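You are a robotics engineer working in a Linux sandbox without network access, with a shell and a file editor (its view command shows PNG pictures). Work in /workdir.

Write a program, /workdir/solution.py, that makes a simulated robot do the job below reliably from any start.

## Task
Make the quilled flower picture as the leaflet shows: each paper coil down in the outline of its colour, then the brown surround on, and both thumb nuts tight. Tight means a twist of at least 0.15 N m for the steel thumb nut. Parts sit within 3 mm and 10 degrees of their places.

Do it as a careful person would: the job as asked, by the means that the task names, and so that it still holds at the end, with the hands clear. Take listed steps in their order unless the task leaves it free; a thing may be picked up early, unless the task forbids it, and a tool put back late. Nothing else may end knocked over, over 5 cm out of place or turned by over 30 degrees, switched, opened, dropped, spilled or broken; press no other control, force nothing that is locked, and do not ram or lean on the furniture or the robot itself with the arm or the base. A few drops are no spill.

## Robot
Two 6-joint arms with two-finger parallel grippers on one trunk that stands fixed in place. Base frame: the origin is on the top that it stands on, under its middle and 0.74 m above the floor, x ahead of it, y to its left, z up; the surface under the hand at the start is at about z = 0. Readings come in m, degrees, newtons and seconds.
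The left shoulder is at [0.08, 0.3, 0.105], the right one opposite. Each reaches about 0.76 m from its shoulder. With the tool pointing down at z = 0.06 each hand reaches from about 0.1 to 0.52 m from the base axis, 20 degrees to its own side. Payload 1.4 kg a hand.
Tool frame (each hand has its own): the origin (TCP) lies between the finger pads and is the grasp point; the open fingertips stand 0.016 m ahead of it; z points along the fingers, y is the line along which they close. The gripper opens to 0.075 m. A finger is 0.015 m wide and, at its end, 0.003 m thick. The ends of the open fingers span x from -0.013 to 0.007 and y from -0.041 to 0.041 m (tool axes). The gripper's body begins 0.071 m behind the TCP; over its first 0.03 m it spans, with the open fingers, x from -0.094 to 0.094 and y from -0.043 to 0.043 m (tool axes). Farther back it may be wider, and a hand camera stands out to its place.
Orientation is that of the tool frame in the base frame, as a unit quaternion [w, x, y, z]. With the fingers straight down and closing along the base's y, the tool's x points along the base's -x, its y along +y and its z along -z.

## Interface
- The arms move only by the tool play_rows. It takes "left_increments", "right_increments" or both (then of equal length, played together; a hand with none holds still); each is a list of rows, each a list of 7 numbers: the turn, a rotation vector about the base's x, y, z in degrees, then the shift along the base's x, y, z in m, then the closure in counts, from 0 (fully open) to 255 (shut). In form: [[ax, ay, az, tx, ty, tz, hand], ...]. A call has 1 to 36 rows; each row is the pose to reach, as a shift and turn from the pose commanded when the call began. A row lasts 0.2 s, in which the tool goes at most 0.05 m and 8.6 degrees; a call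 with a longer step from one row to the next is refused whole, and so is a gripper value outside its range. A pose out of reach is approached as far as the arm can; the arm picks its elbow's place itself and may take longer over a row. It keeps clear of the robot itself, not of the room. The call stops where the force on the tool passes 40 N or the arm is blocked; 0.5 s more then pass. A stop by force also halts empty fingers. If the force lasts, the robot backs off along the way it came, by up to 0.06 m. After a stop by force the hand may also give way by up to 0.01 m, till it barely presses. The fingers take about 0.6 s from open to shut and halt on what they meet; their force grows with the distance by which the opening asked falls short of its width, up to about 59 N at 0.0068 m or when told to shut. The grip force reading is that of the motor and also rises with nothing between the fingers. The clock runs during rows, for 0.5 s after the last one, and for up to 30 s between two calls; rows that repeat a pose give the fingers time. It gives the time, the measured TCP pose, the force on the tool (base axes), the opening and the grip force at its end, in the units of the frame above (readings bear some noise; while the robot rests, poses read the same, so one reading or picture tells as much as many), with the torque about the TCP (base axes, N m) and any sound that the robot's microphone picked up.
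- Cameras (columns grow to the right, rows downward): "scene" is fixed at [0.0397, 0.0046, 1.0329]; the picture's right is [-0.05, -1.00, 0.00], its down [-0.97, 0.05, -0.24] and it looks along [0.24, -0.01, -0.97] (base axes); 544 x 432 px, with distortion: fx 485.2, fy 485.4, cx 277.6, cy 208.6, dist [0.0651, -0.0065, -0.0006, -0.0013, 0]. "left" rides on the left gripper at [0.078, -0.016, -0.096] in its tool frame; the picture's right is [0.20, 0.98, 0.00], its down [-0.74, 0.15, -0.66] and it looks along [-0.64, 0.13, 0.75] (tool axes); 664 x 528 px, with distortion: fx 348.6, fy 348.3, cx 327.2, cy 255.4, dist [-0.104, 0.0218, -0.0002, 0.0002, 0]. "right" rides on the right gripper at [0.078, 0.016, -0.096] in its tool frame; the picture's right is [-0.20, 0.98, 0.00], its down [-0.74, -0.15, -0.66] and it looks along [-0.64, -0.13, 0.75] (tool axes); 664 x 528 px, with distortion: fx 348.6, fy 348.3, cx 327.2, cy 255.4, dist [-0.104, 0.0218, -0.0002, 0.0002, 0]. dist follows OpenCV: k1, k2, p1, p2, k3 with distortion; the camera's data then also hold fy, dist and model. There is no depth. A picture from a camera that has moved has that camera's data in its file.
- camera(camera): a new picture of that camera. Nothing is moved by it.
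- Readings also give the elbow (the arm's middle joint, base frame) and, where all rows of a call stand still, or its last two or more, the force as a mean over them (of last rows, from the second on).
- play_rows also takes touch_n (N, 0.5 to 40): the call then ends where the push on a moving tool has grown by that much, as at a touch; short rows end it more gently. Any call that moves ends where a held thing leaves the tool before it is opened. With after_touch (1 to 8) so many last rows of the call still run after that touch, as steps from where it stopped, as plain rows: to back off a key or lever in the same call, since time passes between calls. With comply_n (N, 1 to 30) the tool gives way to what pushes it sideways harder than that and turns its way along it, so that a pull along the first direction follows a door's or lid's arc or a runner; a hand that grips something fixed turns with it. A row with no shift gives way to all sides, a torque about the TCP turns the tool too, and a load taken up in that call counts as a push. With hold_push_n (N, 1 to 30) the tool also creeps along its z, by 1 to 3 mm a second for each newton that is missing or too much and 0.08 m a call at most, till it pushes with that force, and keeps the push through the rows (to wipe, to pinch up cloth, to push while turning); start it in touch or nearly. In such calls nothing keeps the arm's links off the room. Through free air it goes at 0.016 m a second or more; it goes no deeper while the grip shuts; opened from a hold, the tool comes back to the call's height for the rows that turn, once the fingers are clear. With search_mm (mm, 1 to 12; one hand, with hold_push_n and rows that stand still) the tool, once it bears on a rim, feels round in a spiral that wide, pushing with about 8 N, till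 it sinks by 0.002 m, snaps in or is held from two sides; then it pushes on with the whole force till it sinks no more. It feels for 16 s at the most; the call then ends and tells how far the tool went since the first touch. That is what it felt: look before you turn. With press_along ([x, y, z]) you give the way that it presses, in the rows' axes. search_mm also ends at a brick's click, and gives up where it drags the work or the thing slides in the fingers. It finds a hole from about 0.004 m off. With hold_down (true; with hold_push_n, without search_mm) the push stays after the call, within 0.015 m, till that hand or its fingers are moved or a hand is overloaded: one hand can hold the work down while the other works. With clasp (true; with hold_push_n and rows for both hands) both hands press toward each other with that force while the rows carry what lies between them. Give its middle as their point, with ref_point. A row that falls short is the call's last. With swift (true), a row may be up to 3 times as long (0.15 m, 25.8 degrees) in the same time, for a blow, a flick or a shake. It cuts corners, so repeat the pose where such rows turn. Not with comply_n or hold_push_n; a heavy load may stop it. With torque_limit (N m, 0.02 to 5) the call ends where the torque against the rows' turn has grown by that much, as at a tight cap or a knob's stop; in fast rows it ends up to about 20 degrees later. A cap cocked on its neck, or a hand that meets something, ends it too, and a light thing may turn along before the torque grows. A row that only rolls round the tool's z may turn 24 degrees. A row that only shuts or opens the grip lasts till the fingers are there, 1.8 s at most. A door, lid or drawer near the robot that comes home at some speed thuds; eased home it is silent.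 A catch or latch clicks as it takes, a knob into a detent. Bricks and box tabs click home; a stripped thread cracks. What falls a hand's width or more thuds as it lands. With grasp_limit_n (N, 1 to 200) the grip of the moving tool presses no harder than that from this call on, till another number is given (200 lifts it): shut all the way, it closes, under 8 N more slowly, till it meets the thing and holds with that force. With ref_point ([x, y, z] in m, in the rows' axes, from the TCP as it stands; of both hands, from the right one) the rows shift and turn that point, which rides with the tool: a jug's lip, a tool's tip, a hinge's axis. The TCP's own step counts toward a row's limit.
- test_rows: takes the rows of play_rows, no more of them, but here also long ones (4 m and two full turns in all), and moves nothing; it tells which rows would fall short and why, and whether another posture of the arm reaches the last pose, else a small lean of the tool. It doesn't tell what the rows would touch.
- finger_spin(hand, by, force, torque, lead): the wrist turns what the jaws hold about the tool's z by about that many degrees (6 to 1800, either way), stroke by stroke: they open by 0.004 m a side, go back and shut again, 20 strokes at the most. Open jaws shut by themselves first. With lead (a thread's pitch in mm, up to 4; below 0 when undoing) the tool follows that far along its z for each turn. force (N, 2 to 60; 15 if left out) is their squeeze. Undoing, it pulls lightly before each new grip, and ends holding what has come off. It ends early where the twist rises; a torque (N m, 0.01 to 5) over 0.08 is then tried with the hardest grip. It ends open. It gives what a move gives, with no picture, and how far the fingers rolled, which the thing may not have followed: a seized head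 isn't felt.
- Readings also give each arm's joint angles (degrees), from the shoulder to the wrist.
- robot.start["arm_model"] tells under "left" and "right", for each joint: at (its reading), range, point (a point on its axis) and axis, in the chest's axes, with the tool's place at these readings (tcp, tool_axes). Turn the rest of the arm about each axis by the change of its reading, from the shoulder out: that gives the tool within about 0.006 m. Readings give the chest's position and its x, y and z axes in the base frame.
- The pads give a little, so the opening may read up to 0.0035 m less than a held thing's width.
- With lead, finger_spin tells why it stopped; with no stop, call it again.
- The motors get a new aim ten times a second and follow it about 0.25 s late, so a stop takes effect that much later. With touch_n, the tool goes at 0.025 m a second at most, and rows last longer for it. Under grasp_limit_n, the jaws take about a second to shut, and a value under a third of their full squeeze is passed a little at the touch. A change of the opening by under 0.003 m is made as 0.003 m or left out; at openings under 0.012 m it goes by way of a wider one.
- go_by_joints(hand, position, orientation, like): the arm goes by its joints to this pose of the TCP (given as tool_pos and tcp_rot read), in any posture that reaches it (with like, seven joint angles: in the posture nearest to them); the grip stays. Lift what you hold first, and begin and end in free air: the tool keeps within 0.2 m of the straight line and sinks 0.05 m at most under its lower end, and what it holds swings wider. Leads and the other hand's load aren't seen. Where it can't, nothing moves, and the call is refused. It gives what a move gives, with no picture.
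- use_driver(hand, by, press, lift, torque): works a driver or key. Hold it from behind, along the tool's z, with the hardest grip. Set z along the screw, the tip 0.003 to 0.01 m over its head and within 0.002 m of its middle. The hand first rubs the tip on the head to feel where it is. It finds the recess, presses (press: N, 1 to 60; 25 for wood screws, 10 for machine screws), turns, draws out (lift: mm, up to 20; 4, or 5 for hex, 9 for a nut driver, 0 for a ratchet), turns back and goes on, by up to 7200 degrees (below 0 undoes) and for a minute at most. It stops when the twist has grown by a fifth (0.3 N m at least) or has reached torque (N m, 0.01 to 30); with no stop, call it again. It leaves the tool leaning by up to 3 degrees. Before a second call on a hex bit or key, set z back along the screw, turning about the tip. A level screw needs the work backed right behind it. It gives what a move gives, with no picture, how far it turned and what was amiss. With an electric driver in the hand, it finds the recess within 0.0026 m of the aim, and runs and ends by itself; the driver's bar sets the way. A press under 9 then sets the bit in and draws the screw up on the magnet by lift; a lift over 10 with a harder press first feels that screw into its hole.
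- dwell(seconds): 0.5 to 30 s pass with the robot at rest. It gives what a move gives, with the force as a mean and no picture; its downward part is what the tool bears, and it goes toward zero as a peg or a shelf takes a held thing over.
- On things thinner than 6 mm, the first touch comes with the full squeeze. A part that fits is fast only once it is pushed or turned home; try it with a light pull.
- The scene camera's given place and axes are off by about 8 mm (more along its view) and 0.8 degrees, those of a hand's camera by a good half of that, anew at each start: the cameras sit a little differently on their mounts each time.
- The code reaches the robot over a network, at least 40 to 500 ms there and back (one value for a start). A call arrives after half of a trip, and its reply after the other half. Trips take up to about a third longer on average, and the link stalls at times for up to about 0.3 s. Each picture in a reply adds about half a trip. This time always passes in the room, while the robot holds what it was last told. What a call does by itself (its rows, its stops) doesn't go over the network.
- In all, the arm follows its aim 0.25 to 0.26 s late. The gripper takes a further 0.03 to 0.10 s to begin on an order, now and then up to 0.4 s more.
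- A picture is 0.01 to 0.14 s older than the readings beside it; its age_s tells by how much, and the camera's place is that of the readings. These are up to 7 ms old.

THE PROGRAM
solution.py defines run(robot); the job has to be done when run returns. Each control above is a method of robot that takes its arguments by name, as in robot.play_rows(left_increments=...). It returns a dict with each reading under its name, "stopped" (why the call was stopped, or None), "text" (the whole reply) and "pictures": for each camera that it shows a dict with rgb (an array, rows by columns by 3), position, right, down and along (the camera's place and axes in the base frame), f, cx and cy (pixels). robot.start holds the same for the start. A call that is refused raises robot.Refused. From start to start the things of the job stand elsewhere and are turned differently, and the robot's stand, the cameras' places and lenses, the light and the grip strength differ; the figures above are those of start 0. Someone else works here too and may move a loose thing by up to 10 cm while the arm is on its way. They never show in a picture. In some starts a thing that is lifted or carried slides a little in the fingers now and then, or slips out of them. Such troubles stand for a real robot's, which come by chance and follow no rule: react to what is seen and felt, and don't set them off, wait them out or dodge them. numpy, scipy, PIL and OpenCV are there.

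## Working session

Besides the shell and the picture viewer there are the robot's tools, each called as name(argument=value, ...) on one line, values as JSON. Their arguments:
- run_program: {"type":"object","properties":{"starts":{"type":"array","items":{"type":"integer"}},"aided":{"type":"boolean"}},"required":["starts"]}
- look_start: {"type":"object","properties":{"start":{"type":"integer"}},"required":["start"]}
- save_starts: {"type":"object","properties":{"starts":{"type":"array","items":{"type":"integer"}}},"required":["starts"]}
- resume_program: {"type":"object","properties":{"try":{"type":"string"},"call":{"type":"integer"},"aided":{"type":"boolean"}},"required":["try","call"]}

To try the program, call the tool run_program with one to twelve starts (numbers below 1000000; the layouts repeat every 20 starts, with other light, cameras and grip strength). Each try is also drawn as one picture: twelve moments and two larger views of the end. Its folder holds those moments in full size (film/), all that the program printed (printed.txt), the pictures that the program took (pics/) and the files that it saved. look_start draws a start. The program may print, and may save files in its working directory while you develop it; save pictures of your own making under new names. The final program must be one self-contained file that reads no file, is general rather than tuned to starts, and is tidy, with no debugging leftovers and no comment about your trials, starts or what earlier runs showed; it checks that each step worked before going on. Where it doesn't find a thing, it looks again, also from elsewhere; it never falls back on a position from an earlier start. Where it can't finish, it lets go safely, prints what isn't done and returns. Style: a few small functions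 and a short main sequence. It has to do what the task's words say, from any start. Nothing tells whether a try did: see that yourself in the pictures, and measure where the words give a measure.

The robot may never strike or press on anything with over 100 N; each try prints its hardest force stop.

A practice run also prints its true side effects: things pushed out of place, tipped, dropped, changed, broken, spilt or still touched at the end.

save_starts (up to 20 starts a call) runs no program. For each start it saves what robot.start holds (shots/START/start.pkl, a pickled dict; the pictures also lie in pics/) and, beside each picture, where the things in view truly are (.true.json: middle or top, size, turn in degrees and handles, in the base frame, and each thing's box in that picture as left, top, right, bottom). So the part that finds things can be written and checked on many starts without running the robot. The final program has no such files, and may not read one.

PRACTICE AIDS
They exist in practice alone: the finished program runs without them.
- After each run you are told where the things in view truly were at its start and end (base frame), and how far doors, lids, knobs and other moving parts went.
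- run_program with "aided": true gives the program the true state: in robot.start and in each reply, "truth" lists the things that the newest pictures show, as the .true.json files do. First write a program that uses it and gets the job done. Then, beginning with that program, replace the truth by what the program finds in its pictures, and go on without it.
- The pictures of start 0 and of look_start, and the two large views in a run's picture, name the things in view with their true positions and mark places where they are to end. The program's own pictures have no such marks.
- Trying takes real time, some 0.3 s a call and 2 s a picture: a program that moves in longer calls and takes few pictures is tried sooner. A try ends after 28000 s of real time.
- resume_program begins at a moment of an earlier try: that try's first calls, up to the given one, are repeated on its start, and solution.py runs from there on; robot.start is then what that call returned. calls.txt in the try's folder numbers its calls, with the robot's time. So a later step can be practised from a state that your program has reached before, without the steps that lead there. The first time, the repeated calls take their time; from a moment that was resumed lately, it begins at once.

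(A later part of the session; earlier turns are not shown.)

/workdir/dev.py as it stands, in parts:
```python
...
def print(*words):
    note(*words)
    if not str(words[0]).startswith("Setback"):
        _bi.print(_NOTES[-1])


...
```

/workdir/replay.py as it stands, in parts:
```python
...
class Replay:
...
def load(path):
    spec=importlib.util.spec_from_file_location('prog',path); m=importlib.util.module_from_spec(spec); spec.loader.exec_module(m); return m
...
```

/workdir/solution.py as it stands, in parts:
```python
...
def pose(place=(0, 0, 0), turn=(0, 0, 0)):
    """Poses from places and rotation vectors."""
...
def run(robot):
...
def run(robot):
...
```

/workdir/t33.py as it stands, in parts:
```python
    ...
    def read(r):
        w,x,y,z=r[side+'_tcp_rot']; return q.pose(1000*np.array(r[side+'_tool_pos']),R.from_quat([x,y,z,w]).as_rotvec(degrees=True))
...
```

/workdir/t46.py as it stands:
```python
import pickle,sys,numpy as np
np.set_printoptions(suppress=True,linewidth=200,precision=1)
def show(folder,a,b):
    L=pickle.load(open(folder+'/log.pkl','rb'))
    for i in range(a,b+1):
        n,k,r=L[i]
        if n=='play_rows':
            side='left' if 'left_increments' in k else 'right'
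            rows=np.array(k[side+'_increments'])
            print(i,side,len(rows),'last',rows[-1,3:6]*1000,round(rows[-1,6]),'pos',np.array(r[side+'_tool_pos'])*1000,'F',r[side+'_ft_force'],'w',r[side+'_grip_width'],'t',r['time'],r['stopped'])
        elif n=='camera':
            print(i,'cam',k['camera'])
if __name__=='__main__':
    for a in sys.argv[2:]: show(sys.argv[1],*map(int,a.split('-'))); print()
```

```bash
cd /workdir && python - <<'EOF'
import pickle,glob,re,numpy as np
for f in sorted(glob.glob('runs/0[12][1967]_*')):
    try: L=pickle.load(open(f+'/log.pkl','rb'))
    except Exception: continue
    for k,(n,kw,r) in enumerate(L):
        if n=='play_rows' and isinstance(r,dict) and 'out of reach' in r['text']:
            side='left' if 'left_increments' in kw else 'right'
            t=r['text']; a=t.index('out of reach'); m=re.search(r'\(row \d+: (.*)\)',t[a:].split('\n')[0])
            print(f[5:],k,side,r[side+'_joint angles'],r[side+'_tool_pos'],r[side+'_grip_width'],m[1][:70] if m else t[a:a+100])
EOF
```

```text
017_start12 66 right [-11.0, -29.1, 0.0, 138.1, 70.9, 90.1, 44.4] [0.1755, -0.2913, 0.0722] 0.0749 the arm would meet the robot's body; short by 0.003 m and 0.0 degrees
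017_start12 73 right [29.4, -12.8, 0.0, 140.3, 61.4, 93.7, -28.9] [0.1781, -0.2701, 0.0313] 0.0358 the arm would meet the robot's body; short by 0.004 m and 0.0 degrees
017_start15 303 left [70.9, 52.9, 0.0, 56.2, 33.2, 76.1, -17.9] [0.2295, -0.2707, 0.027] 0.0306 the arm would meet the other arm; short by 0.007 m and 0.0 degrees
017_start15 325 left [70.9, 52.9, 0.0, 56.4, 32.6, 76.5, -16.8] [0.2298, -0.2715, 0.0261] 0.0306 the arm would meet the other arm; short by 0.005 m and 0.0 degrees
017_start15 347 left [70.8, 53.0, 0.0, 56.0, 33.4, 76.0, -17.7] [0.2296, -0.2702, 0.0266] 0.0306 the arm would meet the other arm; short by 0.006 m and 0.0 degrees
017_start15 369 left [70.9, 53.1, 0.0, 56.1, 32.7, 76.2, -17.3] [0.2294, -0.2724, 0.0261] 0.0306 the arm would meet the other arm; short by 0.005 m and 0.0 degrees
017_start15 391 left [70.9, 53.1, 0.0, 56.1, 33.0, 76.4, -17.1] [0.2298, -0.2714, 0.0255] 0.0306 the arm would meet the other arm; short by 0.005 m and 0.0 degrees
017_start15 413 left [70.9, 52.8, 0.0, 56.6, 32.8, 76.6, -17.0] [0.2301, -0.2705, 0.026] 0.0306 the arm would meet the other arm; short by 0.006 m and 0.0 degrees
017_start15 435 left [70.9, 53.0, 0.0, 56.1, 33.3, 75.9, -18.0] [0.229, -0.2707, 0.0261] 0.0306 the arm would meet the other arm; short by 0.006 m and 0.0 degrees
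017_start15 457 left [70.8, 53.1, 0.0, 55.9, 33.3, 75.5, -18.6] [0.2298, -0.2713, 0.027] 0.0306 the arm would meet the other arm; short by 0.007 m and 0.0 degrees
017_start15 497 left [70.8, 53.0, 0.0, 56.1, 33.2, 75.6, -18.4] [0.2289, -0.271, 0.0264] 0.0288 the arm would meet the other arm; short by 0.007 m and 0.0 degrees
017_start15 519 left [70.8, 52.9, 0.0, 56.3, 33.1, 75.7, -18.1] [0.2291, -0.2708, 0.0265] 0.0288 the arm would meet the other arm; short by 0.006 m and 0.0 degrees
017_start15 541 left [70.7, 53.0, 0.0, 55.9, 33.6, 75.5, -18.7] [0.2298, -0.2702, 0.0271] 0.0288 the arm would meet the other arm; short by 0.006 m and 0.0 degrees
017_start15 563 left [70.9, 52.8, 0.0, 56.3, 33.4, 76.2, -17.7] [0.2293, -0.2697, 0.0268] 0.0288 the arm would meet the other arm; short by 0.007 m and 0.0 degrees
017_start15 585 left [70.8, 52.8, 0.0, 56.4, 33.1, 75.5, -18.4] [0.2288, -0.2704, 0.0269] 0.0288 the arm would meet the other arm; short by 0.007 m and 0.0 degrees
017_start2 79 left [82.5, 50.6, 0.0, 50.5, 68.8, 90.6, -5.9] [0.1283, -0.1702, 0.0399] 0.0362 the arm would meet the other arm; short by 0.005 m and 0.0 degrees
017_start2 91 left [82.3, 49.7, 0.0, 51.9, 67.4, 90.0, -6.2] [0.1287, -0.1711, 0.0408] 0.0362 the arm would meet the other arm; short by 0.004 m and 0.0 degrees
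017_start2 103 left [82.4, 50.9, 0.0, 49.7, 69.2, 90.2, -6.1] [0.1286, -0.1714, 0.0411] 0.0362 the arm would meet the other arm; short by 0.004 m and 0.0 degrees
017_start2 116 left [82.5, 50.3, 0.0, 51.0, 68.2, 90.5, -6.2] [0.1283, -0.171, 0.04] 0.0362 the arm would meet the other arm; short by 0.004 m and 0.0 degrees
017_start2 128 left [82.4, 50.5, 0.0, 50.6, 68.4, 90.3, -6.1] [0.1284, -0.1716, 0.0405] 0.0362 the arm would meet the other arm; short by 0.005 m and 0.0 degrees
017_start2 140 left [82.5, 50.0, 0.0, 51.8, 67.5, 90.1, -6.6] [0.1278, -0.1713, 0.0392] 0.0362 the arm would meet the robot's body; short by 0.007 m and 0.0 degrees
017_start2 152 left [82.3, 50.3, 0.0, 51.4, 67.8, 90.2, -6.4] [0.1288, -0.1712, 0.0387] 0.0362 the arm would meet the other arm; short by 0.008 m and 0.0 degrees
017_start2 164 left [82.5, 50.0, 0.0, 51.5, 67.7, 90.3, -6.1] [0.1277, -0.171, 0.04] 0.0362 the arm would meet the other arm; short by 0.003 m and 0.0 degrees
017_start2 426 left [82.4, 51.0, 0.0, 49.4, 69.4, 90.3, -6.2] [0.1283, -0.1718, 0.0418] 0.036 the arm would meet the other arm; short by 0.006 m and 0.0 degrees
017_start2 438 left [82.5, 50.6, 0.0, 50.3, 68.6, 90.2, -6.4] [0.1273, -0.1718, 0.0409] 0.036 the arm would meet the other arm; short by 0.005 m and 0.0 degrees
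017_start2 450 left [82.4, 49.5, 0.0, 52.4, 67.0, 90.1, -6.1] [0.1281, -0.1711, 0.0401] 0.036 the arm would meet the other arm; short by 0.004 m and 0.0 degrees
017_start2 462 left [82.5, 51.2, 0.0, 49.2, 69.5, 90.5, -6.0] [0.1281, -0.1717, 0.0408] 0.036 the arm would meet the other arm; short by 0.006 m and 0.0 degrees
017_start2 475 left [82.5, 50.2, 0.0, 51.2, 67.9, 90.1, -6.5] [0.1274, -0.1721, 0.0404] 0.036 the arm would meet the robot's body; short by 0.008 m and 0.0 degrees
021_start200 366 right [60.8, 65.1, 0.0, 17.3, 81.3, 91.4, 6.9] [0.3129, 0.1542, 0.0651] 0.017 the arm can't take that pose from this posture; short by 0.003 m and 4
021_start204 334 right [58.5, -10.0, 0.0, 137.0, 11.2, 107.2, 20.6] [0.2633, -0.0335, 0.0611] 0.0311 the arm can't take that pose from this posture; short by 0.0 m and 3.0
021_start212 73 right [28.8, -13.1, 0.0, 141.4, 60.2, 93.9, -29.6] [0.1778, -0.2728, 0.0271] 0.0374 the arm would meet the robot's body; short by 0.005 m and 0.0 degrees
021_start213 421 left [-49.3, -22.0, 0.0, 134.1, 65.7, 90.5, 3.0] [0.1493, 0.4028, 0.0715] 0.0749 the arm would meet the robot's body; short by 0.004 m and 0.0 degrees
021_start239 415 left [59.1, 56.9, 0.0, 27.1, 87.0, 108.0, 53.2] [0.3269, -0.1116, 0.0898] 0.0232 joint 4 at its end (1 is at the shoulder); short by 0.008 m and 0.0 de
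021_start239 449 left [59.4, 58.1, 0.0, 25.2, 87.2, 108.2, 53.5] [0.328, -0.1164, 0.0887] 0.0232 joint 4 at its end (1 is at the shoulder); short by 0.005 m and 0.0 de
021_start239 469 left [59.5, 55.8, 0.0, 29.1, 87.0, 108.3, 53.3] [0.3224, -0.1083, 0.0903] 0.0232 joint 4 at its end (1 is at the shoulder); short by 0.009 m and 0.0 de
026_start244 323 right [64.5, 21.5, 0.0, 92.7, 43.2, 93.6, -117.3] [0.3089, 0.1073, 0.0938] 0.0172 joint 6 at its end (1 is at the shoulder); short by 0.004 m and 3.0 de
026_start246 310 right [36.6, -16.0, 0.0, 134.3, 59.2, 90.4, -1.5] [0.1884, -0.2077, 0.054] 0.0479 the arm would meet the robot's body; short by 0.007 m and 0.0 degrees
026_start250 252 right [12.5, -26.5, 0.0, 135.8, 69.2, 92.2, -24.8] [0.1822, -0.2981, 0.0765] 0.0319 the arm would meet the robot's body; short by 0.008 m and 0.0 degrees
026_start257 300 right [44.6, 22.7, 0.0, 82.7, 68.6, 88.1, 117.4] [0.3273, 0.0258, 0.1061] 0.0169 joint 6 at its end (1 is at the shoulder); short by 0.008 m and 5.0 de
027_start263 427 left [36.7, 40.8, 0.0, 72.5, 87.8, 107.5, 38.9] [0.3328, 0.1261, 0.0505] 0.0256 joint 4 at its end (1 is at the shoulder); short by 0.005 m and 1.0 de
027_start263 429 left [36.7, 40.7, 0.0, 72.6, 87.7, 107.6, 38.9] [0.3328, 0.1264, 0.0508] 0.0256 joint 4 at its end (1 is at the shoulder); short by 0.009 m and 0.0 de
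027_start264 76 right [-15.6, -21.8, 0.0, 134.9, 56.4, 89.8, -7.7] [0.2241, -0.3509, 0.0649] 0.047 the arm would meet the robot's body; short by 0.011 m and 0.0 degrees
027_start264 294 right [32.6, -22.7, 0.0, 136.6, 65.0, 90.7, -25.8] [0.1821, -0.2473, 0.0633] 0.03 the arm would meet the robot's body; short by 0.004 m and 0.0 degrees
027_start266 314 right [36.8, -15.6, 0.0, 134.6, 58.4, 90.3, -0.9] [0.1886, -0.2059, 0.0508] 0.0481 the arm would meet the robot's body; short by 0.004 m and 0.0 degrees
027_start268 383 right [-2.6, -14.0, 0.0, 132.4, 64.1, 92.2, -0.6] [0.2051, -0.3134, 0.0593] 0.0498 the arm would meet the robot's body; short by 0.003 m and 0.0 degrees
027_start272 75 right [11.6, -22.9, 0.0, 131.7, 71.0, 89.8, -5.0] [0.1839, -0.2781, 0.0859] 0.075 the arm would meet the robot's body; short by 0.006 m and 0.0 degrees
027_start272 80 right [15.7, -35.6, 0.0, 146.8, 61.0, 83.5, -41.7] [0.1755, -0.2782, 0.0424] 0.0359 the arm would meet the robot's body; short by 0.004 m and 0.0 degrees
```

```bash
cd /workdir && sed -n '/^\[\(39\|40\|41\|42\|43\|44\)[0-9]\]/p' runs/027_start263/notes.txt | cut -c1-150 | grep -v inspect | head -60; python t46.py runs/027_start263 420-434 2>&1 | cut -c1-170
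```

```text
[390]   bar 0.94 0.37 0.88 [ 0. -0.] [-0.0, -0.0, -0.04]
[390]    off 56.24 [-0.   0.4  0.5] [-0.   0.4  0.5] [0.3, 1.4, -1.3]
[393]   bar 0.96 0.61 0.87 [-0.2  0.2] [-0.0, -0.0, -0.13]
[393]    off 49.0 [-1.8 -0.4  4.8] [-1.8 -0.4  4.8] [-0.3, 4.6, 2.3]
[395]   bar 0.93 0.68 0.88 [-0.1 -0. ] [-0.0, 0.0, -0.08]
[395]    off 48.5 [-0.3 -0.4  3. ] [-0.9 -0.4  3.9] [2.2, 2.3, 4.3]
[397]   bar 0.94 0.84 0.88 [0.5 0.2] [1.75, -0.67, 0.13]
[397]    off 48.5 [-1.2 -0.5  1.4] [-1.8 -0.4  8.4] [4.0, 1.5, 5.3]
[399]   bar 0.96 0.87 0.88 [-0.6  0. ] [-0.0, -0.0, 0.1]
[399]    off 48.5 [-0.7 -0.6  3. ] [-1.2 -0.6  4.9] [1.3, 4.5, 6.2]
[401]   bar 0.95 0.89 0.88 [-0.  0.] [-0.0, -0.0, 0.05]
[401]    off 48.5 [-0.7 -0.5  2. ] [-1.3 -0.4  3.2] [1.6, 3.9, 5.2]
[404]   bar 0.48 0.5 0.85 [-1.2  1.1] [2.9, -0.39, -0.32]
[404]    off 37.0 [0.2 0.2 7.3] [ 1.   0.5 18.6] [4.8, 4.1, 20.2]
[406]   bar 0.9 0.55 0.79 [-0.7 -0.3] [3.67, -0.39, 1.09]
[406]    off 48.5 [ 0.8 -0.3 -2.1] [-3.1  0.1  9.8] [3.4, 4.3, 5.1]
[408]   bar 0.93 0.83 0.77 [ 1.1 -0. ] [2.32, -0.13, -0.18]
[408]    off 48.5 [-0.3 -0.4  0.9] [-3.  -0.2  9.2] [1.3, 2.6, 6.3]
[410]   bar 0.94 0.79 0.77 [0.1 0.2] [1.75, 0.45, 0.12]
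[410]    off 48.5 [-0.5 -0.4  1.9] [-3.  -0.3  9.6] [1.0, 4.1, 6.1]
[412]   bar 0.95 0.82 0.78 [0.1 0.1] [2.52, 1.02, 0.04]
[412]    off 48.5 [-0.8 -0.6 -0.1] [-3.1 -0.3  9.7] [3.7, 2.1, 5.9]
[415]   bar 0.2 0.95 0.66 [-0.2  0.7] [5.76, -0.66, 0.06]
[415]    off 37.0 [-0.4 -0.6 -0.1] [-0.6  0.2 18.7] [3.3, -2.2, 7.1]
[417]   bar 0.95 0.7 0.68 [ 0.6 -0.1] [0.84, -3.95, 0.65]
[417]    off 48.5 [-0.4 -0.5 -0.2] [-7.2 -0.4  3.5] [1.3, 1.6, 3.4]
[419]   bar 0.87 0.61 0.64 [ 0.7 -0.3] [0.04, 0.19, -0.48]
[419]    off 48.5 [-1.3 -0.8 -0.5] [-1.6 -0.8 -2.7] [0.9, 0.6, 3.5]
[421]   bar 0.93 0.92 0.64 [-0.2 -0. ] [-3.19, -0.14, -0.37]
[421]    off 48.5 [-1.1 -0.2 -0.1] [  0.3   0.2 -13.2] [-2.3, 1.7, 1.5]
[423]   bar 0.62 0.89 0.63 [0.3 1. ] [8.48, -2.06, 0.96]
[423]    off 48.5 [ 0.4 -1.2 -2.1] [-0.5  1.  27.9] [2.3, -1.1, 2.3]
[426]   bar 0.56 0.91 0.69 [0.1 0.2] [4.97, 1.01, -0.08]
[426]    off 37.0 [-1.3 -0.6  3.2] [ 2.3  0.2 21.7] [1.0, -1.1, 7.6]
[429] Setback: the left arm stopped: out of reach
[435] surround 0.85 0.79 [-0.4  0.2 34.   0.   0.   0. ]
[441]   close 0.99 [-0.8  0.5  1.   0.   0.   1.6]
[441] steel left final [196.7  86.4  23. ] 0 tilt 0
[446]   gripped [ 0.7  1.  -1.2] [ 0.5  0.7 -0. ]
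[447]   pinned 0.98 [-0.1  0.   0.8]
420 left 5 last [1.3 1.2 0.3] 255 pos [333.1 128.2  58.5] F [-2.3, 1.7, 1.5] w 0.0256 t 717.1 None
421 cam left
422 left 5 last [0.9 0.9 0.3] 255 pos [334.8 129.1  56.8] F [2.3, -1.1, 2.3] w 0.0253 t 719.6 None
423 cam left
424 left 19 last [-1.6 -0.8 -6. ] 255 pos [333.2 126.9  50.4] F [6.7, -5.3, 2.0] w 0.0258 t 724.9 None
425 left 18 last [ 1.2 -0.7 -5.6] 255 pos [333.1 127.6  49. ] F [1.0, -1.1, 7.6] w 0.0258 t 729.1 None
426 cam left
427 left 8 last [-0.4 -1.  10.4] 255 pos [332.8 126.1  50.5] F [-2.6, 3.1, -0.2] w 0.0256 t 731.1 None
428 left 3 last [0. 0. 0.] 255 pos [332.8 126.1  50.5] F [-2.6, 3.4, -0.4] w 0.0256 t 732.3 None
429 left 14 last [  2.4 118.9  32.9] 255 pos [332.8 126.4  50.8] F [3.5, -2.1, -0.2] w 0.0256 t 733.2 None
430 left 2 last [-0.  -0.  -1.3] 255 pos [332.9 126.7  50.2] F [6.3, -4.0, 1.9] w 0.0256 t 734.3 None
431 left 2 last [0. 0. 0.] 141 pos [332.2 128.9  52. ] F [1.4, -1.6, 2.1] w 0.0338 t 735.9 None
432 left 6 last [ 0.4  2.4 38.9] 141 pos [334.5 129.5  88.3] F [2.2, -1.8, 0.6] w 0.0338 t 737.8 None
433 cam scene
434 left 13 last [-19.5 -82.2  95.7] 0 pos [315.2  47.2 184.5] F [0.2, 0.6, -1.6] w 0.0747 t 741.8 None
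```

```bash
cd /workdir && sed -n '/^\[\(36\|37\|38\)[0-9]\]/p' runs/027_start263/notes.txt | cut -c1-150 | grep -v inspect | head -40; cat st.sh; python tr.py runs/027_start263 366 436 "picture surround" 2>&1 | cut -c1-200 | head -50; cat tr.py
```

```text
[364] surround 0.85 0.73 [  0.2 266.1  30.    0.    0.    0. ]
[364] left [ -0.  103.   12.7   0.    0.    0. ]
[366]   bar 1.0 0.77 0.62 [-0.9 -0.2] [0.0, 0.0, 0.03]
[370]   gripped [-0.2 -0.1  0.3] [0.1 0.4 0.4]
[372]   bar 0.99 0.81 0.76 [0.9 0.1] [-0.0, -0.0, -0.09]
[375]   bar 0.96 0.95 0.88 [-0.  -0.1] [0.0, 0.0, 0.08]
[378]   bar 0.98 0.98 0.85 [0.  0.1] [-0.0, -0.0, -0.04]
[378]    off 64.5 [-0.3  1.1  0.4] [-0.3  1.1  0.4] [-1.0, 0.5, -0.8]
[380]   bar 0.98 1.0 0.82 [-0. -0.] [-0.0, 0.0, -0.04]
[380]    off 64.5 [ 0.8  1.5 -0.7] [ 0.8  1.5 -0.7] [2.3, -0.6, -0.7]
[382]   bar 0.98 0.98 0.85 [0. 0.] [0.0, 0.0, 0.02]
[382]    off 64.5 [-0.8  1.5 -1.2] [-0.8  1.5 -1.2] [3.1, -0.8, -0.3]
[384]   bar 0.97 0.39 0.91 [-0. -0.] [-0.0, -0.0, -0.05]
[384]    off 64.5 [-0.2 -0.6  1.2] [-0.2 -0.6  1.2] [-0.2, 0.0, -0.2]
[386]   bar 0.94 0.4 0.85 [ 0.1 -0. ] [-0.0, 0.0, -0.01]
[386]    off 56.49 [-0.1 -0.  -0.7] [-0.1 -0.  -0.7] [0.5, -1.3, -0.3]
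[388]   bar 0.95 0.77 0.87 [-0.  0.] [-0.0, 0.0, -0.07]
[388]    off 56.24 [1.2 1.2 0.8] [1.2 1.2 0.8] [-3.1, 0.9, -1.1]
for d in runs/$1_*; do echo -n "${d:9}: "; awk '/ off 56.[45]/{printf "A"} / off 49.0/{printf "B"} / off 37.0/{printf "C"} / off (64.5|56.2|48.5)/{printf "."} /\] left \[/{printf " |"} /Setback/{printf "!"}' $d/notes.txt; echo; done
366 left [([0, 265, 30], -90.0, 0)]
372 left [([2, 268, 81], -90.0, 5)]
375 left [([1, 3, 83], -90.0, 5)]
378 left [([0, 1, 64], -90.0, 1)]
380 left [([1, 1, 62], -90.0, 1)]
382 left [([0, 1, 62], -90.0, 1)]
384 left [([0, -1, 65], -90.0, 2)]
386 left [([0, 0, 55], -90.0, 3)]
388 left [([1, 1, 56], -90.0, 3)]
390 left [([0, 0, 56], -90.0, 3)]
393 left [([-1, -1, 55], -91.0, 2)]
397 left [([-2, -1, 54], -90.0, 2)]
399 left [([-2, -2, 55], -90.0, 2)]
401 left [([-2, -2, 55], -91.0, 2)]
404 left [([-2, -1, 52], -91.0, 3)]
406 left [([-3, -2, 53], -91.0, 3)]
408 left [([-2, -2, 55], -91.0, 2)]
412 left [([-2, -2, 54], -91.0, 3)]
415 left [([-1, -2, 37], -90.0, 1)]
417 left [([-1, -2, 42], -90.0, 4)]
419 left [([-1, -2, 41], -90.0, 4)]
421 left [([0, -2, 42], -90.0, 4)]
423 left [([0, -2, 42], -90.0, 3)]
426 left [([-1, 0, 37], -90.0, 1)]
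433 scene [([0, 0, 34], -90.0, 0)]
import pickle,sys,numpy as np
np.set_printoptions(suppress=True,linewidth=200,precision=1)
f,a,b,name=sys.argv[1],int(sys.argv[2]),int(sys.argv[3]),sys.argv[4]
L=pickle.load(open(f+'/log.pkl','rb'))
def things(r):
    t=r.get('truth') if isinstance(r,dict) else None
    if t is None: return []
    if isinstance(t,dict): t=t.get('things',t)
    return t
T0=things(L[0][2]); 
P=[x for i in range(0,20) for x in things(L[i][2]) if x['name']=='picture panel'][0]['centre']
last=None
for i in range(a,b+1):
    n,k,r=L[i]
    if n!='camera': continue
    s=[(np.round((np.array(x['centre'])-[P[0],P[1],0])*1000).astype(int).tolist(),x.get('yaw'),x.get('tilt')) for x in things(r) if name in x['name']]
    if s!=last: print(i,k['camera'],s)
    last=s
```

```bash
cd /workdir && sh st.sh 026 2>&1 | cut -c1-260; sh st.sh 027 2>&1 | cut -c1-260
```

```text
start240: ! |..A...B...B..C...C
start241: ! |....A..B.C
start242:  |...A...B...C
start244: !!! |..A....B..C
start246: !! |...A..B..C
start247: ! |...A..B..C..C
start249: !!! |! |...A..B.C
start250: ! |...A....B..C..C
start251: ! |..A....B.C..C..C
start254: ! |..A...B.C....C
start257: !!! |...A..B.C
start258:  |.A...B...C
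start260:  |...A..B.C..C.C!!!
start261:  |...A..B.C
start263:  |....A..B....C....C....C!
start264: !! |..A..B..C
start265:  |...A..B..C
start266: !! |.A...B...C....C
start268: ! |.A...B...C
start272: !! |..A...B...C
start273:  |...A..B...C
start275: ! |..A....B.C!
start276:  |....A...B...C....C
start279: ! |..A....B.C...C.C
```

```bash
cd /workdir && cat > t90.py <<'EOF'
import pickle,glob,re,sys,numpy as np
for key in ('56.[45]\d*','49.0','37.0'):
    print('stage',key); out=[]
    for f in sorted(glob.glob('runs/019_*')+glob.glob('runs/021_*')+glob.glob('runs/02[6-9]_*')):
        L=pickle.load(open(f+'/log.pkl','rb')); ls=open(f+'/notes.txt').read().split('\n')
        for a,l in zip(ls,ls[1:]):
            m=re.match(r'\[(\d+)\]    off %s \[(.*?)\] \[(.*?)\] \[(.*)\]'%key,l)
            if m and ' bar ' in a:
                i=int(m[1]); T=[x for x in L[i][2].get('truth',[]) if 'surround' in x['name']]
                o=np.array([m[2].split(),m[3].split()],float)
                b=a.split()
                out.append((max(o[:,2].max(),np.linalg.norm(o[:,:2],axis=1).max()),f[5:8]+f[14:],i,o[:,2].tolist(),(round(T[0]['centre'][2]*1000),T[0].get('tilt')) if T else None,'F',m[4].split()[-1],'hole',b[2],'tilted',b[4],a[a.rindex('['):]))
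    out.sort()
    print(len(out), 'below 2.5:',sum(o[0]<2.5 for o in out), sorted(set(o[4] for o in out if o[0]<2.5 and o[4])))
    for o in out:
        if o[0]>=2.5: print('  %.1f'%o[0],*o[1:])
EOF
python t90.py 2>&1 | cut -c1-140
```

```text
/workdir/t90.py:2: SyntaxWarning: invalid escape sequence '\d'
  for key in ('56.[45]\d*','49.0','37.0'):
stage 56.[45]\d*
68 below 2.5: 50 [(53, 2), (54, 2), (54, 3), (54, 4), (55, 2), (55, 3), (56, 2), (56, 3), (56, 4), (57, 3), (63, 3)]
  2.5 0197 492 [2.5, 2.5] (58, 3) F 0.9 hole 0.97 tilted [-0. [-0.0, -0.0, -0.08]
  3.3 01917 508 [-0.3, -0.3] (52, 4) F 1.2 hole 0.86 tilted [ [0.0, -0.0, -0.43]
  4.9 0197 400 [3.0, 3.0] (46, 3) F 4.9 hole 0.61 tilted [0. [-0.0, -0.0, 0.59]
  7.3 0197 390 [3.1, 3.1] (46, 3) F 8.1 hole 0.62 tilted [0. [-0.0, -0.0, 0.44]
  8.2 0199 396 [8.2, 8.2] (61, 3) F 22.1 hole 0.97 tilted [-0.8 [-0.0, 0.0, 1.32]
  8.2 0199 500 [8.2, 8.2] (64, 3) F 22.9 hole 0.98 tilted [-0.1 [-0.0, -0.0, -0.21]
  8.3 021212 351 [8.3, 8.3] (64, 4) F 21.7 hole 0.99 tilted 0.75 [0.21, 2.12, -0.32]
  8.5 021212 341 [8.5, 8.5] (64, 6) F 23.5 hole 0.75 tilted 0.73 [-0.95, 5.91, -1.12]
  9.0 021212 331 [9.0, 9.0] (61, 13) F 23.2 hole 0.53 tilted 0.69 [-1.21, 13.31, 0.45]
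  9.2 021201 475 [9.2, 9.2] (62, 3) F 21.6 hole 0.92 tilted 0.69 [-1.53, 1.5, 0.49]
  9.2 021201 483 [9.2, 9.2] (65, 4) F 19.2 hole 0.95 tilted 0.76 [0.0, 0.0, 0.0]
  9.2 021201 487 [9.2, 9.2] (65, 4) F 20.6 hole 0.95 tilted 0.75 [0.0, 0.0, 0.03]
  10.5 01917 498 [10.5, 10.5] (63, 3) F 27.6 hole 0.88 tilted [-0.1 [-0.0, 0.0, 0.14]
  10.6 01917 478 [10.6, 10.6] (63, 3) F 26.7 hole 0.89 tilted [-0.3 [-0.0, 0.0, 0.11]
  10.6 01917 488 [10.6, 10.6] (63, 3) F 28.2 hole 0.9 tilted [ [-0.0, 0.0, 0.06]
  10.7 01917 468 [10.7, 10.7] (63, 3) F 25.5 hole 0.92 tilted [-0.1 [0.0, -0.0, -0.0]
  14.7 0197 380 [14.7, 14.7] (56, 1) F 30.1 hole 0.94 tilted [-0. [-0.0, -0.0, 0.94]
  14.9 0197 370 [14.9, 14.9] (56, 1) F 28.9 hole 0.95 tilted [-0.2 [0.0, 0.0, -0.35]
stage 49.0
76 below 2.5: 39 [(47, 0), (48, 0), (48, 1), (49, 0), (49, 1), (50, 0), (50, 1)]
  2.6 01918 376 [2.6, 2.6] (50, 1) F 0.4 hole 0.96 tilted [0.1 [-0.0, -0.0, 0.0]
  2.8 0199 911 [2.8, 2.8] (49, 1) F -0.1 hole 0.97 tilted [0. [-0.0, 0.0, 0.09]
  3.1 01911 389 [2.5, 2.5] (50, 1) F -1.6 hole 0.94 tilted [ [-0.0, -0.0, 0.73]
  3.6 021201 502 [-6.4, -6.4] (47, 1) F -2.1 hole 0.85 tilted 0.58 [-1.98, -1.9, 0.22]
  4.1 01917 560 [4.1, 4.1] (52, 3) F -1.7 hole 0.84 tilted [-0. [0.0, 0.0, -0.94]
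  4.5 01919 418 [4.5, 4.5] (53, 1) F -1.5 hole 0.96 tilted [-0.1 [0.0, -0.0, -0.2]
  4.8 027263 393 [4.8, 4.8] (55, 2) F 2.3 hole 0.96 tilted 0.87 [-0.0, -0.0, -0.13]
  4.9 0199 518 [4.9, 4.9] (54, 2) F 2.6 hole 0.96 tilted [-0.2 [-0.0, -0.0, -0.18]
  5.0 0199 621 [5.0, 5.0] (54, 2) F 1.7 hole 0.96 tilted [0.1 [0.0, -0.0, -0.6]
  5.2 0199 412 [5.2, 5.2] (54, 4) F 2.0 hole 0.93 tilted [-0.3 [-0.0, 0.0, 0.07]
  5.3 01917 398 [5.3, 5.3] (54, 2) F -0.3 hole 0.94 tilted [-0.1 [-0.0, 0.0, -0.64]
  5.3 0199 745 [5.3, 5.3] (54, 2) F -0.1 hole 0.96 tilted [0. [-0.0, -0.0, 0.4]
  5.4 0197 589 [5.4, 5.4] (59, 1) F 9.0 hole 0.96 tilted [0. [0.0, -0.0, 0.14]
  5.5 0199 611 [5.5, 5.5] (54, 2) F 1.9 hole 0.97 tilted [-0.1 [0.0, 0.0, -0.16]
  5.7 01917 514 [5.7, 5.7] (53, 4) F 1.5 hole 0.81 tilted [-0.3 [-0.0, -0.0, 0.45]
  5.7 01917 522 [5.7, 5.7] (53, 4) F 0.5 hole 0.81 tilted [-0. [-0.0, -0.0, 0.25]
  5.7 0199 739 [5.7, 5.7] (55, 2) F -0.5 hole 0.98 tilted [-0.1 [0.0, -0.0, -0.05]
  5.8 01917 532 [5.8, 5.8] (53, 4) F -1.2 hole 0.81 tilted [0.1 [-0.0, 0.0, 0.07]
  5.9 0199 735 [5.9, 5.9] (55, 2) F 0.4 hole 0.98 tilted [-0.2 [-0.0, 0.0, 0.06]
  6.0 01917 542 [6.0, 6.0] (53, 4) F -1.2 hole 0.82 tilted [ [0.0, -0.0, -0.73]
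  6.1 01917 382 [6.1, 6.1] (55, 2) F -0.2 hole 0.94 tilted [-0.1 [-0.0, 0.0, -0.28]
  6.2 01917 390 [6.2, 6.2] (55, 2) F -0.7 hole 0.95 tilted [-0.1 [-0.0, 0.0, -0.1]
  6.2 01917 552 [6.2, 6.2] (53, 4) F -1.5 hole 0.8 tilted [0. [-0.0, 0.0, 0.46]
  6.4 01917 378 [6.4, 6.4] (55, 2) F 0.4 hole 0.94 tilted [-0. [-0.0, -0.0, -0.33]
  6.5 0199 605 [6.5, 6.5] (54, 2) F 0.8 hole 0.95 tilted [-0.1 [-0.0, -0.0, 0.15]
  6.8 01917 368 [6.8, 6.8] (55, 2) F 0.6 hole 0.95 tilted [-0.1 [0.0, -0.0, 0.28]
  7.0 01917 362 [7.0, 7.0] (55, 2) F 0.4 hole 0.95 tilted [-0.1 [-0.0, -0.0, -0.62]
  7.3 0197 430 [4.7, 4.7] (46, 4) F 10.8 hole 0.63 tilted [0. [-0.0, 0.0, 0.05]
  7.3 0197 450 [5.4, 5.4] (45, 3) F 11.8 hole 0.62 tilted [0. [0.0, -0.0, -0.29]
  8.4 01919 410 [8.4, 8.4] (55, 1) F -0.1 hole 0.98 tilted [-0. [0.0, 0.0, -0.37]
  8.4 0197 410 [4.8, 4.8] (46, 4) F 12.7 hole 0.64 tilted [0. [-0.0, -0.0, 0.62]
  8.6 01919 394 [8.6, 8.6] (55, 2) F 0.8 hole 0.98 tilted [-0.1 [-0.0, 0.0, 0.42]
  8.6 01919 402 [8.6, 8.6] (55, 2) F 0.4 hole 0.98 tilted [-0. [0.0, 0.0, -0.58]
  8.6 0197 420 [5.8, 5.8] (46, 4) F 11.2 hole 0.63 tilted [0. [-0.0, 0.0, 0.05]
  11.0 0197 440 [5.5, 5.5] (46, 4) F 12.3 hole 0.62 tilted [0. [0.0, -0.0, -0.21]
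  13.0 0197 460 [4.4, 4.4] (43, 3) F 13.3 hole 0.58 tilted [0. [0.0, 0.0, -0.04]
  13.9 026240 464 [13.9, 13.9] (48, 0) F -1.6 hole 0.92 tilted 0.68 [4.31, -3.85, 1.21]
stage 37.0
116 below 2.5: 39 [(35, 0), (35, 1), (36, 0), (36, 1), (37, 0), (37, 1), (38, 0), (38, 1), (39, 0), (40, 0)]
  3.0 01917 580 [1.5, 2.7] (37, 1) F 2.5 hole 0.17 tilted [0. [-0.0, 0.0, 1.1]
  3.0 01919 448 [2.3, 3.0] (40, 0) F 0.0 hole 0.07 tilted [0. [-0.0, 0.0, 0.82]
  3.2 01918 396 [2.4, 3.2] (40, 0) F 1.5 hole 0.27 tilted [0. [-0.0, 0.0, 0.37]
  3.3 01911 403 [1.8, 3.3] (40, 1) F 0.7 hole 0.09 tilted [0. [-0.0, -0.0, 0.32]
  3.6 021201 513 [0.6, 0.3] (35, 0) F 0.0 hole 0.18 tilted 0.82 [0.01, 0.0, 0.21]
  5.8 01917 570 [3.3, 4.8] (40, 2) F 3.0 hole 0.2 tilted [0. [-0.0, 0.0, 1.16]
  6.8 01916 354 [3.5, 6.8] (44, 1) F 3.7 hole 0.16 tilted [0. [-0.0, 0.0, 1.0]
  6.8 01917 430 [3.8, 6.8] (44, 1) F 4.1 hole 0.23 tilted [0. [-0.0, 0.0, -0.09]
  7.1 0197 522 [6.8, 7.1] (44, 1) F 14.9 hole 0.33 tilted [0. [0.0, 0.0, 0.03]
  7.2 01916 344 [3.5, 7.2] (43, 2) F 4.2 hole 0.18 tilted [0. [-0.0, 0.0, 0.1]
  7.4 0199 801 [7.4, 6.7] (45, 1) F 17.7 hole 0.26 tilted [0. [-0.0, 0.0, 0.26]
  7.5 0199 765 [7.5, 7.4] (46, 0) F 20.3 hole 0.41 tilted [0. [-0.0, 0.0, 0.71]
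  7.6 0199 651 [7.5, 7.6] (46, 0) F 18.6 hole 0.33 tilted [0. [-0.0, 0.0, 0.58]
  7.7 0199 671 [7.5, 7.7] (46, 0) F 18.8 hole 0.35 tilted [0. [-0.0, 0.0, 0.89]
  7.9 0199 570 [7.9, 7.5] (52, 5) F 19.2 hole 0.5 tilted [0. [0.0, -0.0, 0.27]
  8.1 0199 550 [8.1, 7.9] (52, 5) F 22.5 hole 0.51 tilted [0. [0.0, 0.0, 0.41]
  8.3 0199 661 [7.5, 8.3] (46, 0) F 18.1 hole 0.5 tilted [0. [-0.0, 0.0, 0.24]
  8.4 0199 643 [7.6, 8.4] (46, 0) F 21.7 hole 0.52 tilted [0. [-0.0, -0.0, 0.69]
  8.5 0199 472 [8.5, 7.4] (52, 6) F 22.8 hole 0.79 tilted [-0.1 [-0.0, 0.0, 0.31]
  8.5 026247 492 [8.5, 8.5] (46, 0) F 21.8 hole 0.53 tilted 0.65 [0.01, 0.0, 0.06]
  8.6 0199 775 [7.4, 8.6] (46, 1) F 19.7 hole 0.33 tilted [0. [-0.0, -0.0, 1.03]
  8.7 01917 440 [8.5, 8.7] (47, 1) F 16.6 hole 0.32 tilted [0. [0.0, -0.0, 0.72]
  8.7 0199 755 [8.1, 8.7] (52, 3) F 24.9 hole 0.61 tilted [0. [-0.0, -0.0, 0.03]
  8.8 026254 451 [8.5, 8.8] (46, 0) F 21.2 hole 0.31 tilted 0.78 [-0.0, 0.0, -0.02]
  8.9 0197 542 [8.9, 6.3] (46, 0) F 17.6 hole 0.36 tilted [0. [-0.0, -0.0, -0.03]
  9.0 0197 516 [9.0, 7.5] (46, 1) F 17.3 hole 0.84 tilted [-0.1 [0.0, 0.0, 0.09]
  9.0 0197 532 [9.0, 6.9] (46, 0) F 14.1 hole 0.5 tilted [0. [0.0, 0.0, 0.05]
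  9.0 0199 530 [8.4, 9.0] (52, 5) F 23.6 hole 0.88 tilted [-1.5 [0.0, 0.0, 0.24]
  9.1 01911 395 [8.7, 9.1] (46, 0) F 18.3 hole 0.46 tilted [0. [-0.0, -0.0, 0.64]
  9.1 01917 424 [8.5, 9.1] (47, 1) F 15.6 hole 0.38 tilted [0. [0.0, 0.0, 0.13]
  9.1 0197 506 [9.1, 8.1] (46, 1) F 16.8 hole 0.82 tilted [-0.1 [-0.0, 0.0, -0.0]
  9.1 0199 783 [7.4, 9.1] (46, 1) F 20.1 hole 0.26 tilted [0. [0.0, 0.0, -0.45]
  9.3 021235 513 [8.7, 9.3] (46, 0) F 20.5 hole 0.57 tilted 0.76 [-0.0, 0.0, 0.18]
  9.4 01918 382 [8.6, 9.4] (46, 1) F 19.9 hole 0.6 tilted [0. [-0.0, 0.0, 0.03]
  9.4 01918 388 [8.7, 9.4] (46, 0) F 18.8 hole 0.57 tilted [0. [-0.0, 0.0, 0.0]
  9.5 01917 418 [8.6, 9.5] (47, 1) F 15.2 hole 0.69 tilted [0. [0.0, -0.0, 0.43]
  9.5 0199 637 [8.7, 9.5] (52, 3) F 24.0 hole 0.68 tilted [0. [0.0, 0.0, -0.09]
  9.5 0199 793 [7.4, 9.5] (47, 0) F 16.8 hole 0.42 tilted [0. [-0.0, -0.0, 0.75]
  9.6 0197 552 [8.9, 9.6] (48, 1) F 16.0 hole 0.4 tilted [0. [-0.0, -0.0, -0.01]
  9.8 01919 442 [8.6, 9.8] (47, 0) F 16.4 hole 0.77 tilted [-0. [-0.0, -0.0, 0.04]
  9.8 0199 422 [9.5, 9.8] (52, 5) F 24.1 hole 0.57 tilted [0. [0.0, -0.0, -0.23]
  9.9 0199 923 [8.5, 9.9] (46, 0) F 21.1 hole 0.39 tilted [0. [-0.0, -0.0, 0.79]
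  9.9 0199 933 [8.4, 9.9] (46, 1) F 21.9 hole 0.61 tilted [0. [-0.0, -0.0, 0.74]
  9.9 027260 464 [8.5, 9.9] (47, 0) F 17.7 hole 0.36 tilted 0.68 [-0.0, -0.0, 0.03]
  10.0 01919 432 [8.6, 10.0] (47, 1) F 14.6 hole 0.74 tilted [-0. [-0.0, -0.0, 0.09]
  10.0 0199 442 [9.3, 10.0] (52, 5) F 25.6 hole 0.89 tilted [-0.2 [0.0, 0.0, -0.37]
  10.1 0199 540 [8.3, 10.1] (52, 5) F 23.2 hole 0.81 tilted [-0.1 [0.0, 0.0, 0.1]
  10.1 0199 943 [8.4, 10.1] (46, 1) F 20.7 hole 0.54 tilted [0. [-0.0, -0.0, 1.07]
  10.2 01917 404 [8.6, 10.2] (48, 1) F 13.9 hole 0.58 tilted [0. [0.0, 0.0, 0.61]
  10.3 021206 597 [8.7, 10.3] (46, 0) F 14.7 hole 0.44 tilted 0.7 [-0.0, 0.0, 0.12]
  10.4 027260 471 [8.5, 10.4] (47, 1) F 19.6 hole 0.49 tilted 0.71 [-0.0, 0.0, 0.03]
  10.5 01916 334 [8.7, 10.5] (46, 1) F 17.6 hole 0.72 tilted [0. [-0.0, 0.0, 0.02]
  10.6 01917 410 [8.5, 10.6] (48, 1) F 16.7 hole 0.56 tilted [0. [0.0, -0.0, 0.63]
  10.6 026240 480 [8.7, 10.6] (47, 1) F 19.6 hole 0.32 tilted 0.77 [-0.0, 0.0, 0.13]
  10.7 0199 631 [8.9, 10.7] (52, 3) F 24.2 hole 0.72 tilted [-0.4 [0.0, 0.0, -0.22]
  10.7 0199 915 [8.6, 10.7] (46, 1) F 21.1 hole 0.45 tilted [0. [-0.0, 0.0, 0.89]
  10.7 026250 367 [8.6, 10.7] (47, 0) F 18.1 hole 0.33 tilted 0.8 [0.0, 0.0, 0.14]
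  10.8 0199 452 [8.8, 10.8] (52, 5) F 23.0 hole 0.88 tilted [-0.5 [-0.0, -0.0, 0.43]
  10.9 026251 482 [8.7, 10.9] (47, 1) F 17.9 hole 0.38 tilted 0.75 [0.0, -0.0, 0.32]
  11.1 027279 509 [8.8, 11.1] (47, 1) F 12.0 hole 0.53 tilted 0.76 [-0.0, 0.0, 0.02]
  11.2 01919 424 [8.6, 11.2] (47, 1) F 16.3 hole 0.66 tilted [0. [-0.0, 0.0, 0.47]
  11.2 0199 524 [9.9, 11.2] (52, 3) F 25.0 hole 0.73 tilted [-0.2 [0.0, 0.0, 0.19]
  11.4 027266 457 [8.6, 11.4] (47, 1) F 18.3 hole 0.46 tilted 0.73 [0.0, 0.0, 0.31]
  11.5 021212 381 [10.1, 11.5] (47, 1) F 22.8 hole 0.6 tilted 0.61 [0.12, 0.01, 0.27]
  11.6 0199 432 [9.5, 11.6] (52, 5) F 24.2 hole 0.53 tilted [0. [0.0, -0.0, -0.34]
  11.6 027279 500 [8.7, 11.6] (47, 1) F 17.8 hole 0.42 tilted 0.77 [0.0, 0.0, -0.13]
  11.8 0199 560 [8.1, 11.8] (52, 4) F 22.3 hole 0.5 tilted [0. [0.0, -0.0, 0.11]
  11.8 027276 400 [8.7, 11.8] (47, 1) F 15.8 hole 0.58 tilted 0.75 [-0.0, 0.0, -0.24]
  11.9 021212 392 [10.0, 11.9] (47, 1) F 23.1 hole 0.6 tilted 0.64 [0.07, 0.01, 0.17]
  12.1 0199 462 [8.7, 12.1] (52, 6) F 22.2 hole 0.84 tilted [0. [-0.0, 0.0, 0.46]
  15.7 0197 601 [15.7, 13.5] (58, 0) F 35.8 hole 0.95 tilted [-0. [-0.0, 0.0, -0.13]
  15.7 0197 611 [15.7, 13.4] (58, 1) F 29.9 hole 0.95 tilted [-0. [0.0, 0.0, 0.01]
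  15.8 0197 597 [15.8, 13.8] (58, 0) F 29.0 hole 0.96 tilted [-0. [0.0, 0.0, 0.01]
  18.6 027263 404 [7.3, 18.6] (52, 3) F 20.2 hole 0.48 tilted 0.85 [2.9, -0.39, -0.32]
  18.7 027263 415 [-0.1, 18.7] (37, 1) F 7.1 hole 0.2 tilted 0.66 [5.76, -0.66, 0.06]
  21.7 027263 426 [3.2, 21.7] (37, 1) F 7.6 hole 0.56 tilted 0.69 [4.97, 1.01, -0.08]
  25.3 026251 489 [8.8, 25.3] (46, 0) F 20.2 hole 0.35 tilted 0.7 [4.53, -5.08, 1.76]
```

```bash
cd /workdir && cat replay.py | head -70; grep -h " bar " runs/02[167]_*/notes.txt | awk '{print $NF, $(NF-1), $(NF-2)}' | tr -d '[],' | awk '($2*$2+$3*$3)>0.5' | wc -l; grep " bar " runs/02[167]_*/notes.txt | wc -l; grep " bar " runs/02[167]_*/notes.txt | tr -d '[],' | awk '($(NF-1)^2+$(NF-2)^2)>0.5{print $1,$3,$4,$5,$(NF-2),$(NF-1),$NF}' | cut -c6- | sed 's/_start//; s/.notes.txt//' | column -c 200
```

```text
import pickle, numpy as np, cv2, glob, sys, importlib.util
class Done(BaseException): pass
class Replay:
    replay=True
    class Refused(Exception): pass
    def __init__(self, folder, stop=10**9):
        self.folder=folder; self.entries=pickle.load(open(folder+'/log.pkl','rb')); self.i=0; self.stop=stop
        files=sorted((f for f in glob.glob(folder+'/pics/*.png') if '/000_' not in f),key=lambda f:int(f.split('/')[-1].split('_')[0]))
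        files=files[len(files)-sum(e[0]=='camera' for e in self.entries):] if not glob.glob(folder+'/pics/000_*') else files
        self.files=dict(zip([i for i,e in enumerate(self.entries) if e[0]=='camera'],files))
        self.start=self.reply(0)
    def reply(self,i):
        r=self.entries[i][2]
        if isinstance(r,str): raise self.Refused(r)
        r=dict(r)
        if r.get('pictures') and (i or glob.glob(self.folder+'/pics/000_*')):
            r['pictures']={k:dict(p,rgb=cv2.imread(self.files[i] if i else f'{self.folder}/pics/000_{k}.png')[...,::-1]) for k,p in r['pictures'].items()}
        return r
    def __getattr__(self,name):
        def call(**kw):
            self.i+=1
            if self.i>=len(self.entries) or self.i>self.stop: raise Done()
            n,k,_=self.entries[self.i]
            if n!=name or k.get('camera')!=kw.get('camera'): print('DIVERGED at',self.i,n,name); raise Done()
            return self.reply(self.i)
        return call
def load(path):
    spec=importlib.util.spec_from_file_location('prog',path); m=importlib.util.module_from_spec(spec); spec.loader.exec_module(m); return m
def upto(folder,stop,path=None,quiet=True):
    """replays and returns (module, frames at the moment of call stop+1)"""
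    m=load(path or folder+'/solution.py'); r=Replay(folder,stop)
    import io,contextlib
    try:
        with contextlib.redirect_stdout(io.StringIO() if quiet else sys.stdout): m.run(r)
    except Done as e:
        tb=e.__traceback__; frames={}
        while tb: frames[tb.tb_frame.f_code.co_name]=tb.tb_frame.f_locals; tb=tb.tb_next
        return m,frames
    return m,None
33
573bash: column: command not found
```

```bash
cd /workdir && grep " bar " runs/02[167]_*/notes.txt | tr -d '[],' | awk '($(NF-1)^2+$(NF-2)^2)>0.5{print $1,$3,$4,$5,$(NF-2),$(NF-1),$NF}' | cut -c6- | sed 's/_start//; s/.notes.txt//' | paste - - ; cat > t91.py <<'EOF'
import sys,pickle,io,contextlib
from replay import *
folder=sys.argv[1]
m=load(folder+'/solution.py'); r=Replay(folder); data=[]
old=m.fit_bar
def hook(view,was):
    fit=old(view,was)
    data.append(dict(i=r.i,pose=view.pose.copy(),hidden=np.packbits(view.hidden),tint=view.tint,was=was.copy(),fit=fit.pose,file=r.files[r.i],pic={k:v for k,v in list(r.entries[r.i][2]['pictures'].values())[0].items()},
        tool=[f for f in [sys._getframe(1).f_locals['arm'].tool]][0]))
    return fit
m.fit_bar=hook
import os; os.makedirs('/tmp/rp',exist_ok=True)
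try:
    with contextlib.redirect_stdout(io.StringIO()): m.run(r)
except Done: pass
pickle.dump(data,open('pk/bar_'+folder[5:]+'.pkl','wb')); print(folder,len(data),r.i)
EOF
(python t91.py runs/026_start240; python t91.py runs/027_start263; python t91.py runs/021_start201) & (python t91.py runs/026_start251;  python t91.py runs/021_start212; python t91.py runs/027_start279); wait
```

```text
021201:475 0.92 0.54 0.69 -1.53 1.5 0.49	021201:491 0.89 0.43 0.63 1.27 1.39 0.07
021201:502 0.85 0.46 0.58 -1.98 -1.9 0.22	021201:504 0.87 0.42 0.63 1.71 1.98 -0.09
021212:327 0.89 0.36 0.5 -1.69 -0.66 0.22	021212:329 0.87 0.3 0.68 1.49 2.69 -0.94
021212:331 0.53 0.4 0.69 -1.21 13.31 0.45	021212:341 0.75 0.23 0.73 -0.95 5.91 -1.12
021212:351 0.99 0.31 0.75 0.21 2.12 -0.32	021239:396 0.88 0.47 0.76 -2.17 -0.74 0.47
026240:464 0.92 0.65 0.68 4.31 -3.85 1.21	026240:466 0.89 0.83 0.68 -4.33 3.4 -1.08
026240:482 0.89 0.76 0.72 4.24 -4.68 1.48	026240:484 0.9 0.97 0.7 -3.62 3.27 -1.26
026251:489 0.35 0.72 0.7 4.53 -5.08 1.76	026251:491 0.92 0.76 0.72 -2.99 3.61 -0.94
026254:453 0.95 0.71 0.71 4.89 -5.17 1.5	026254:455 0.96 0.82 0.73 -4.5 2.93 -1.15
027261:540 0.78 0.8 0.63 0.52 -2.15 0.51	027261:542 0.69 0.63 0.65 -0.64 1.96 -0.53
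027263:397 0.94 0.84 0.88 1.75 -0.67 0.13	027263:404 0.48 0.5 0.85 2.9 -0.39 -0.32
027263:406 0.9 0.55 0.79 3.67 -0.39 1.09	027263:408 0.93 0.83 0.77 2.32 -0.13 -0.18
027263:410 0.94 0.79 0.77 1.75 0.45 0.12	027263:412 0.95 0.82 0.78 2.52 1.02 0.04
027263:415 0.2 0.95 0.66 5.76 -0.66 0.06	027263:417 0.95 0.7 0.68 0.84 -3.95 0.65
027263:421 0.93 0.92 0.64 -3.19 -0.14 -0.37	027263:423 0.62 0.89 0.63 8.48 -2.06 0.96
027263:426 0.56 0.91 0.69 4.97 1.01 -0.08	027266:459 0.9 0.66 0.68 4.7 -6.88 2.0
027266:461 0.9 0.67 0.74 -3.69 3.73 -1.62	
runs/026_start240 21 773
runs/026_start251 19 792
runs/027_start263 26 717
runs/021_start212 42 674
runs/027_start279 19 816
runs/021_start201 24 779
```

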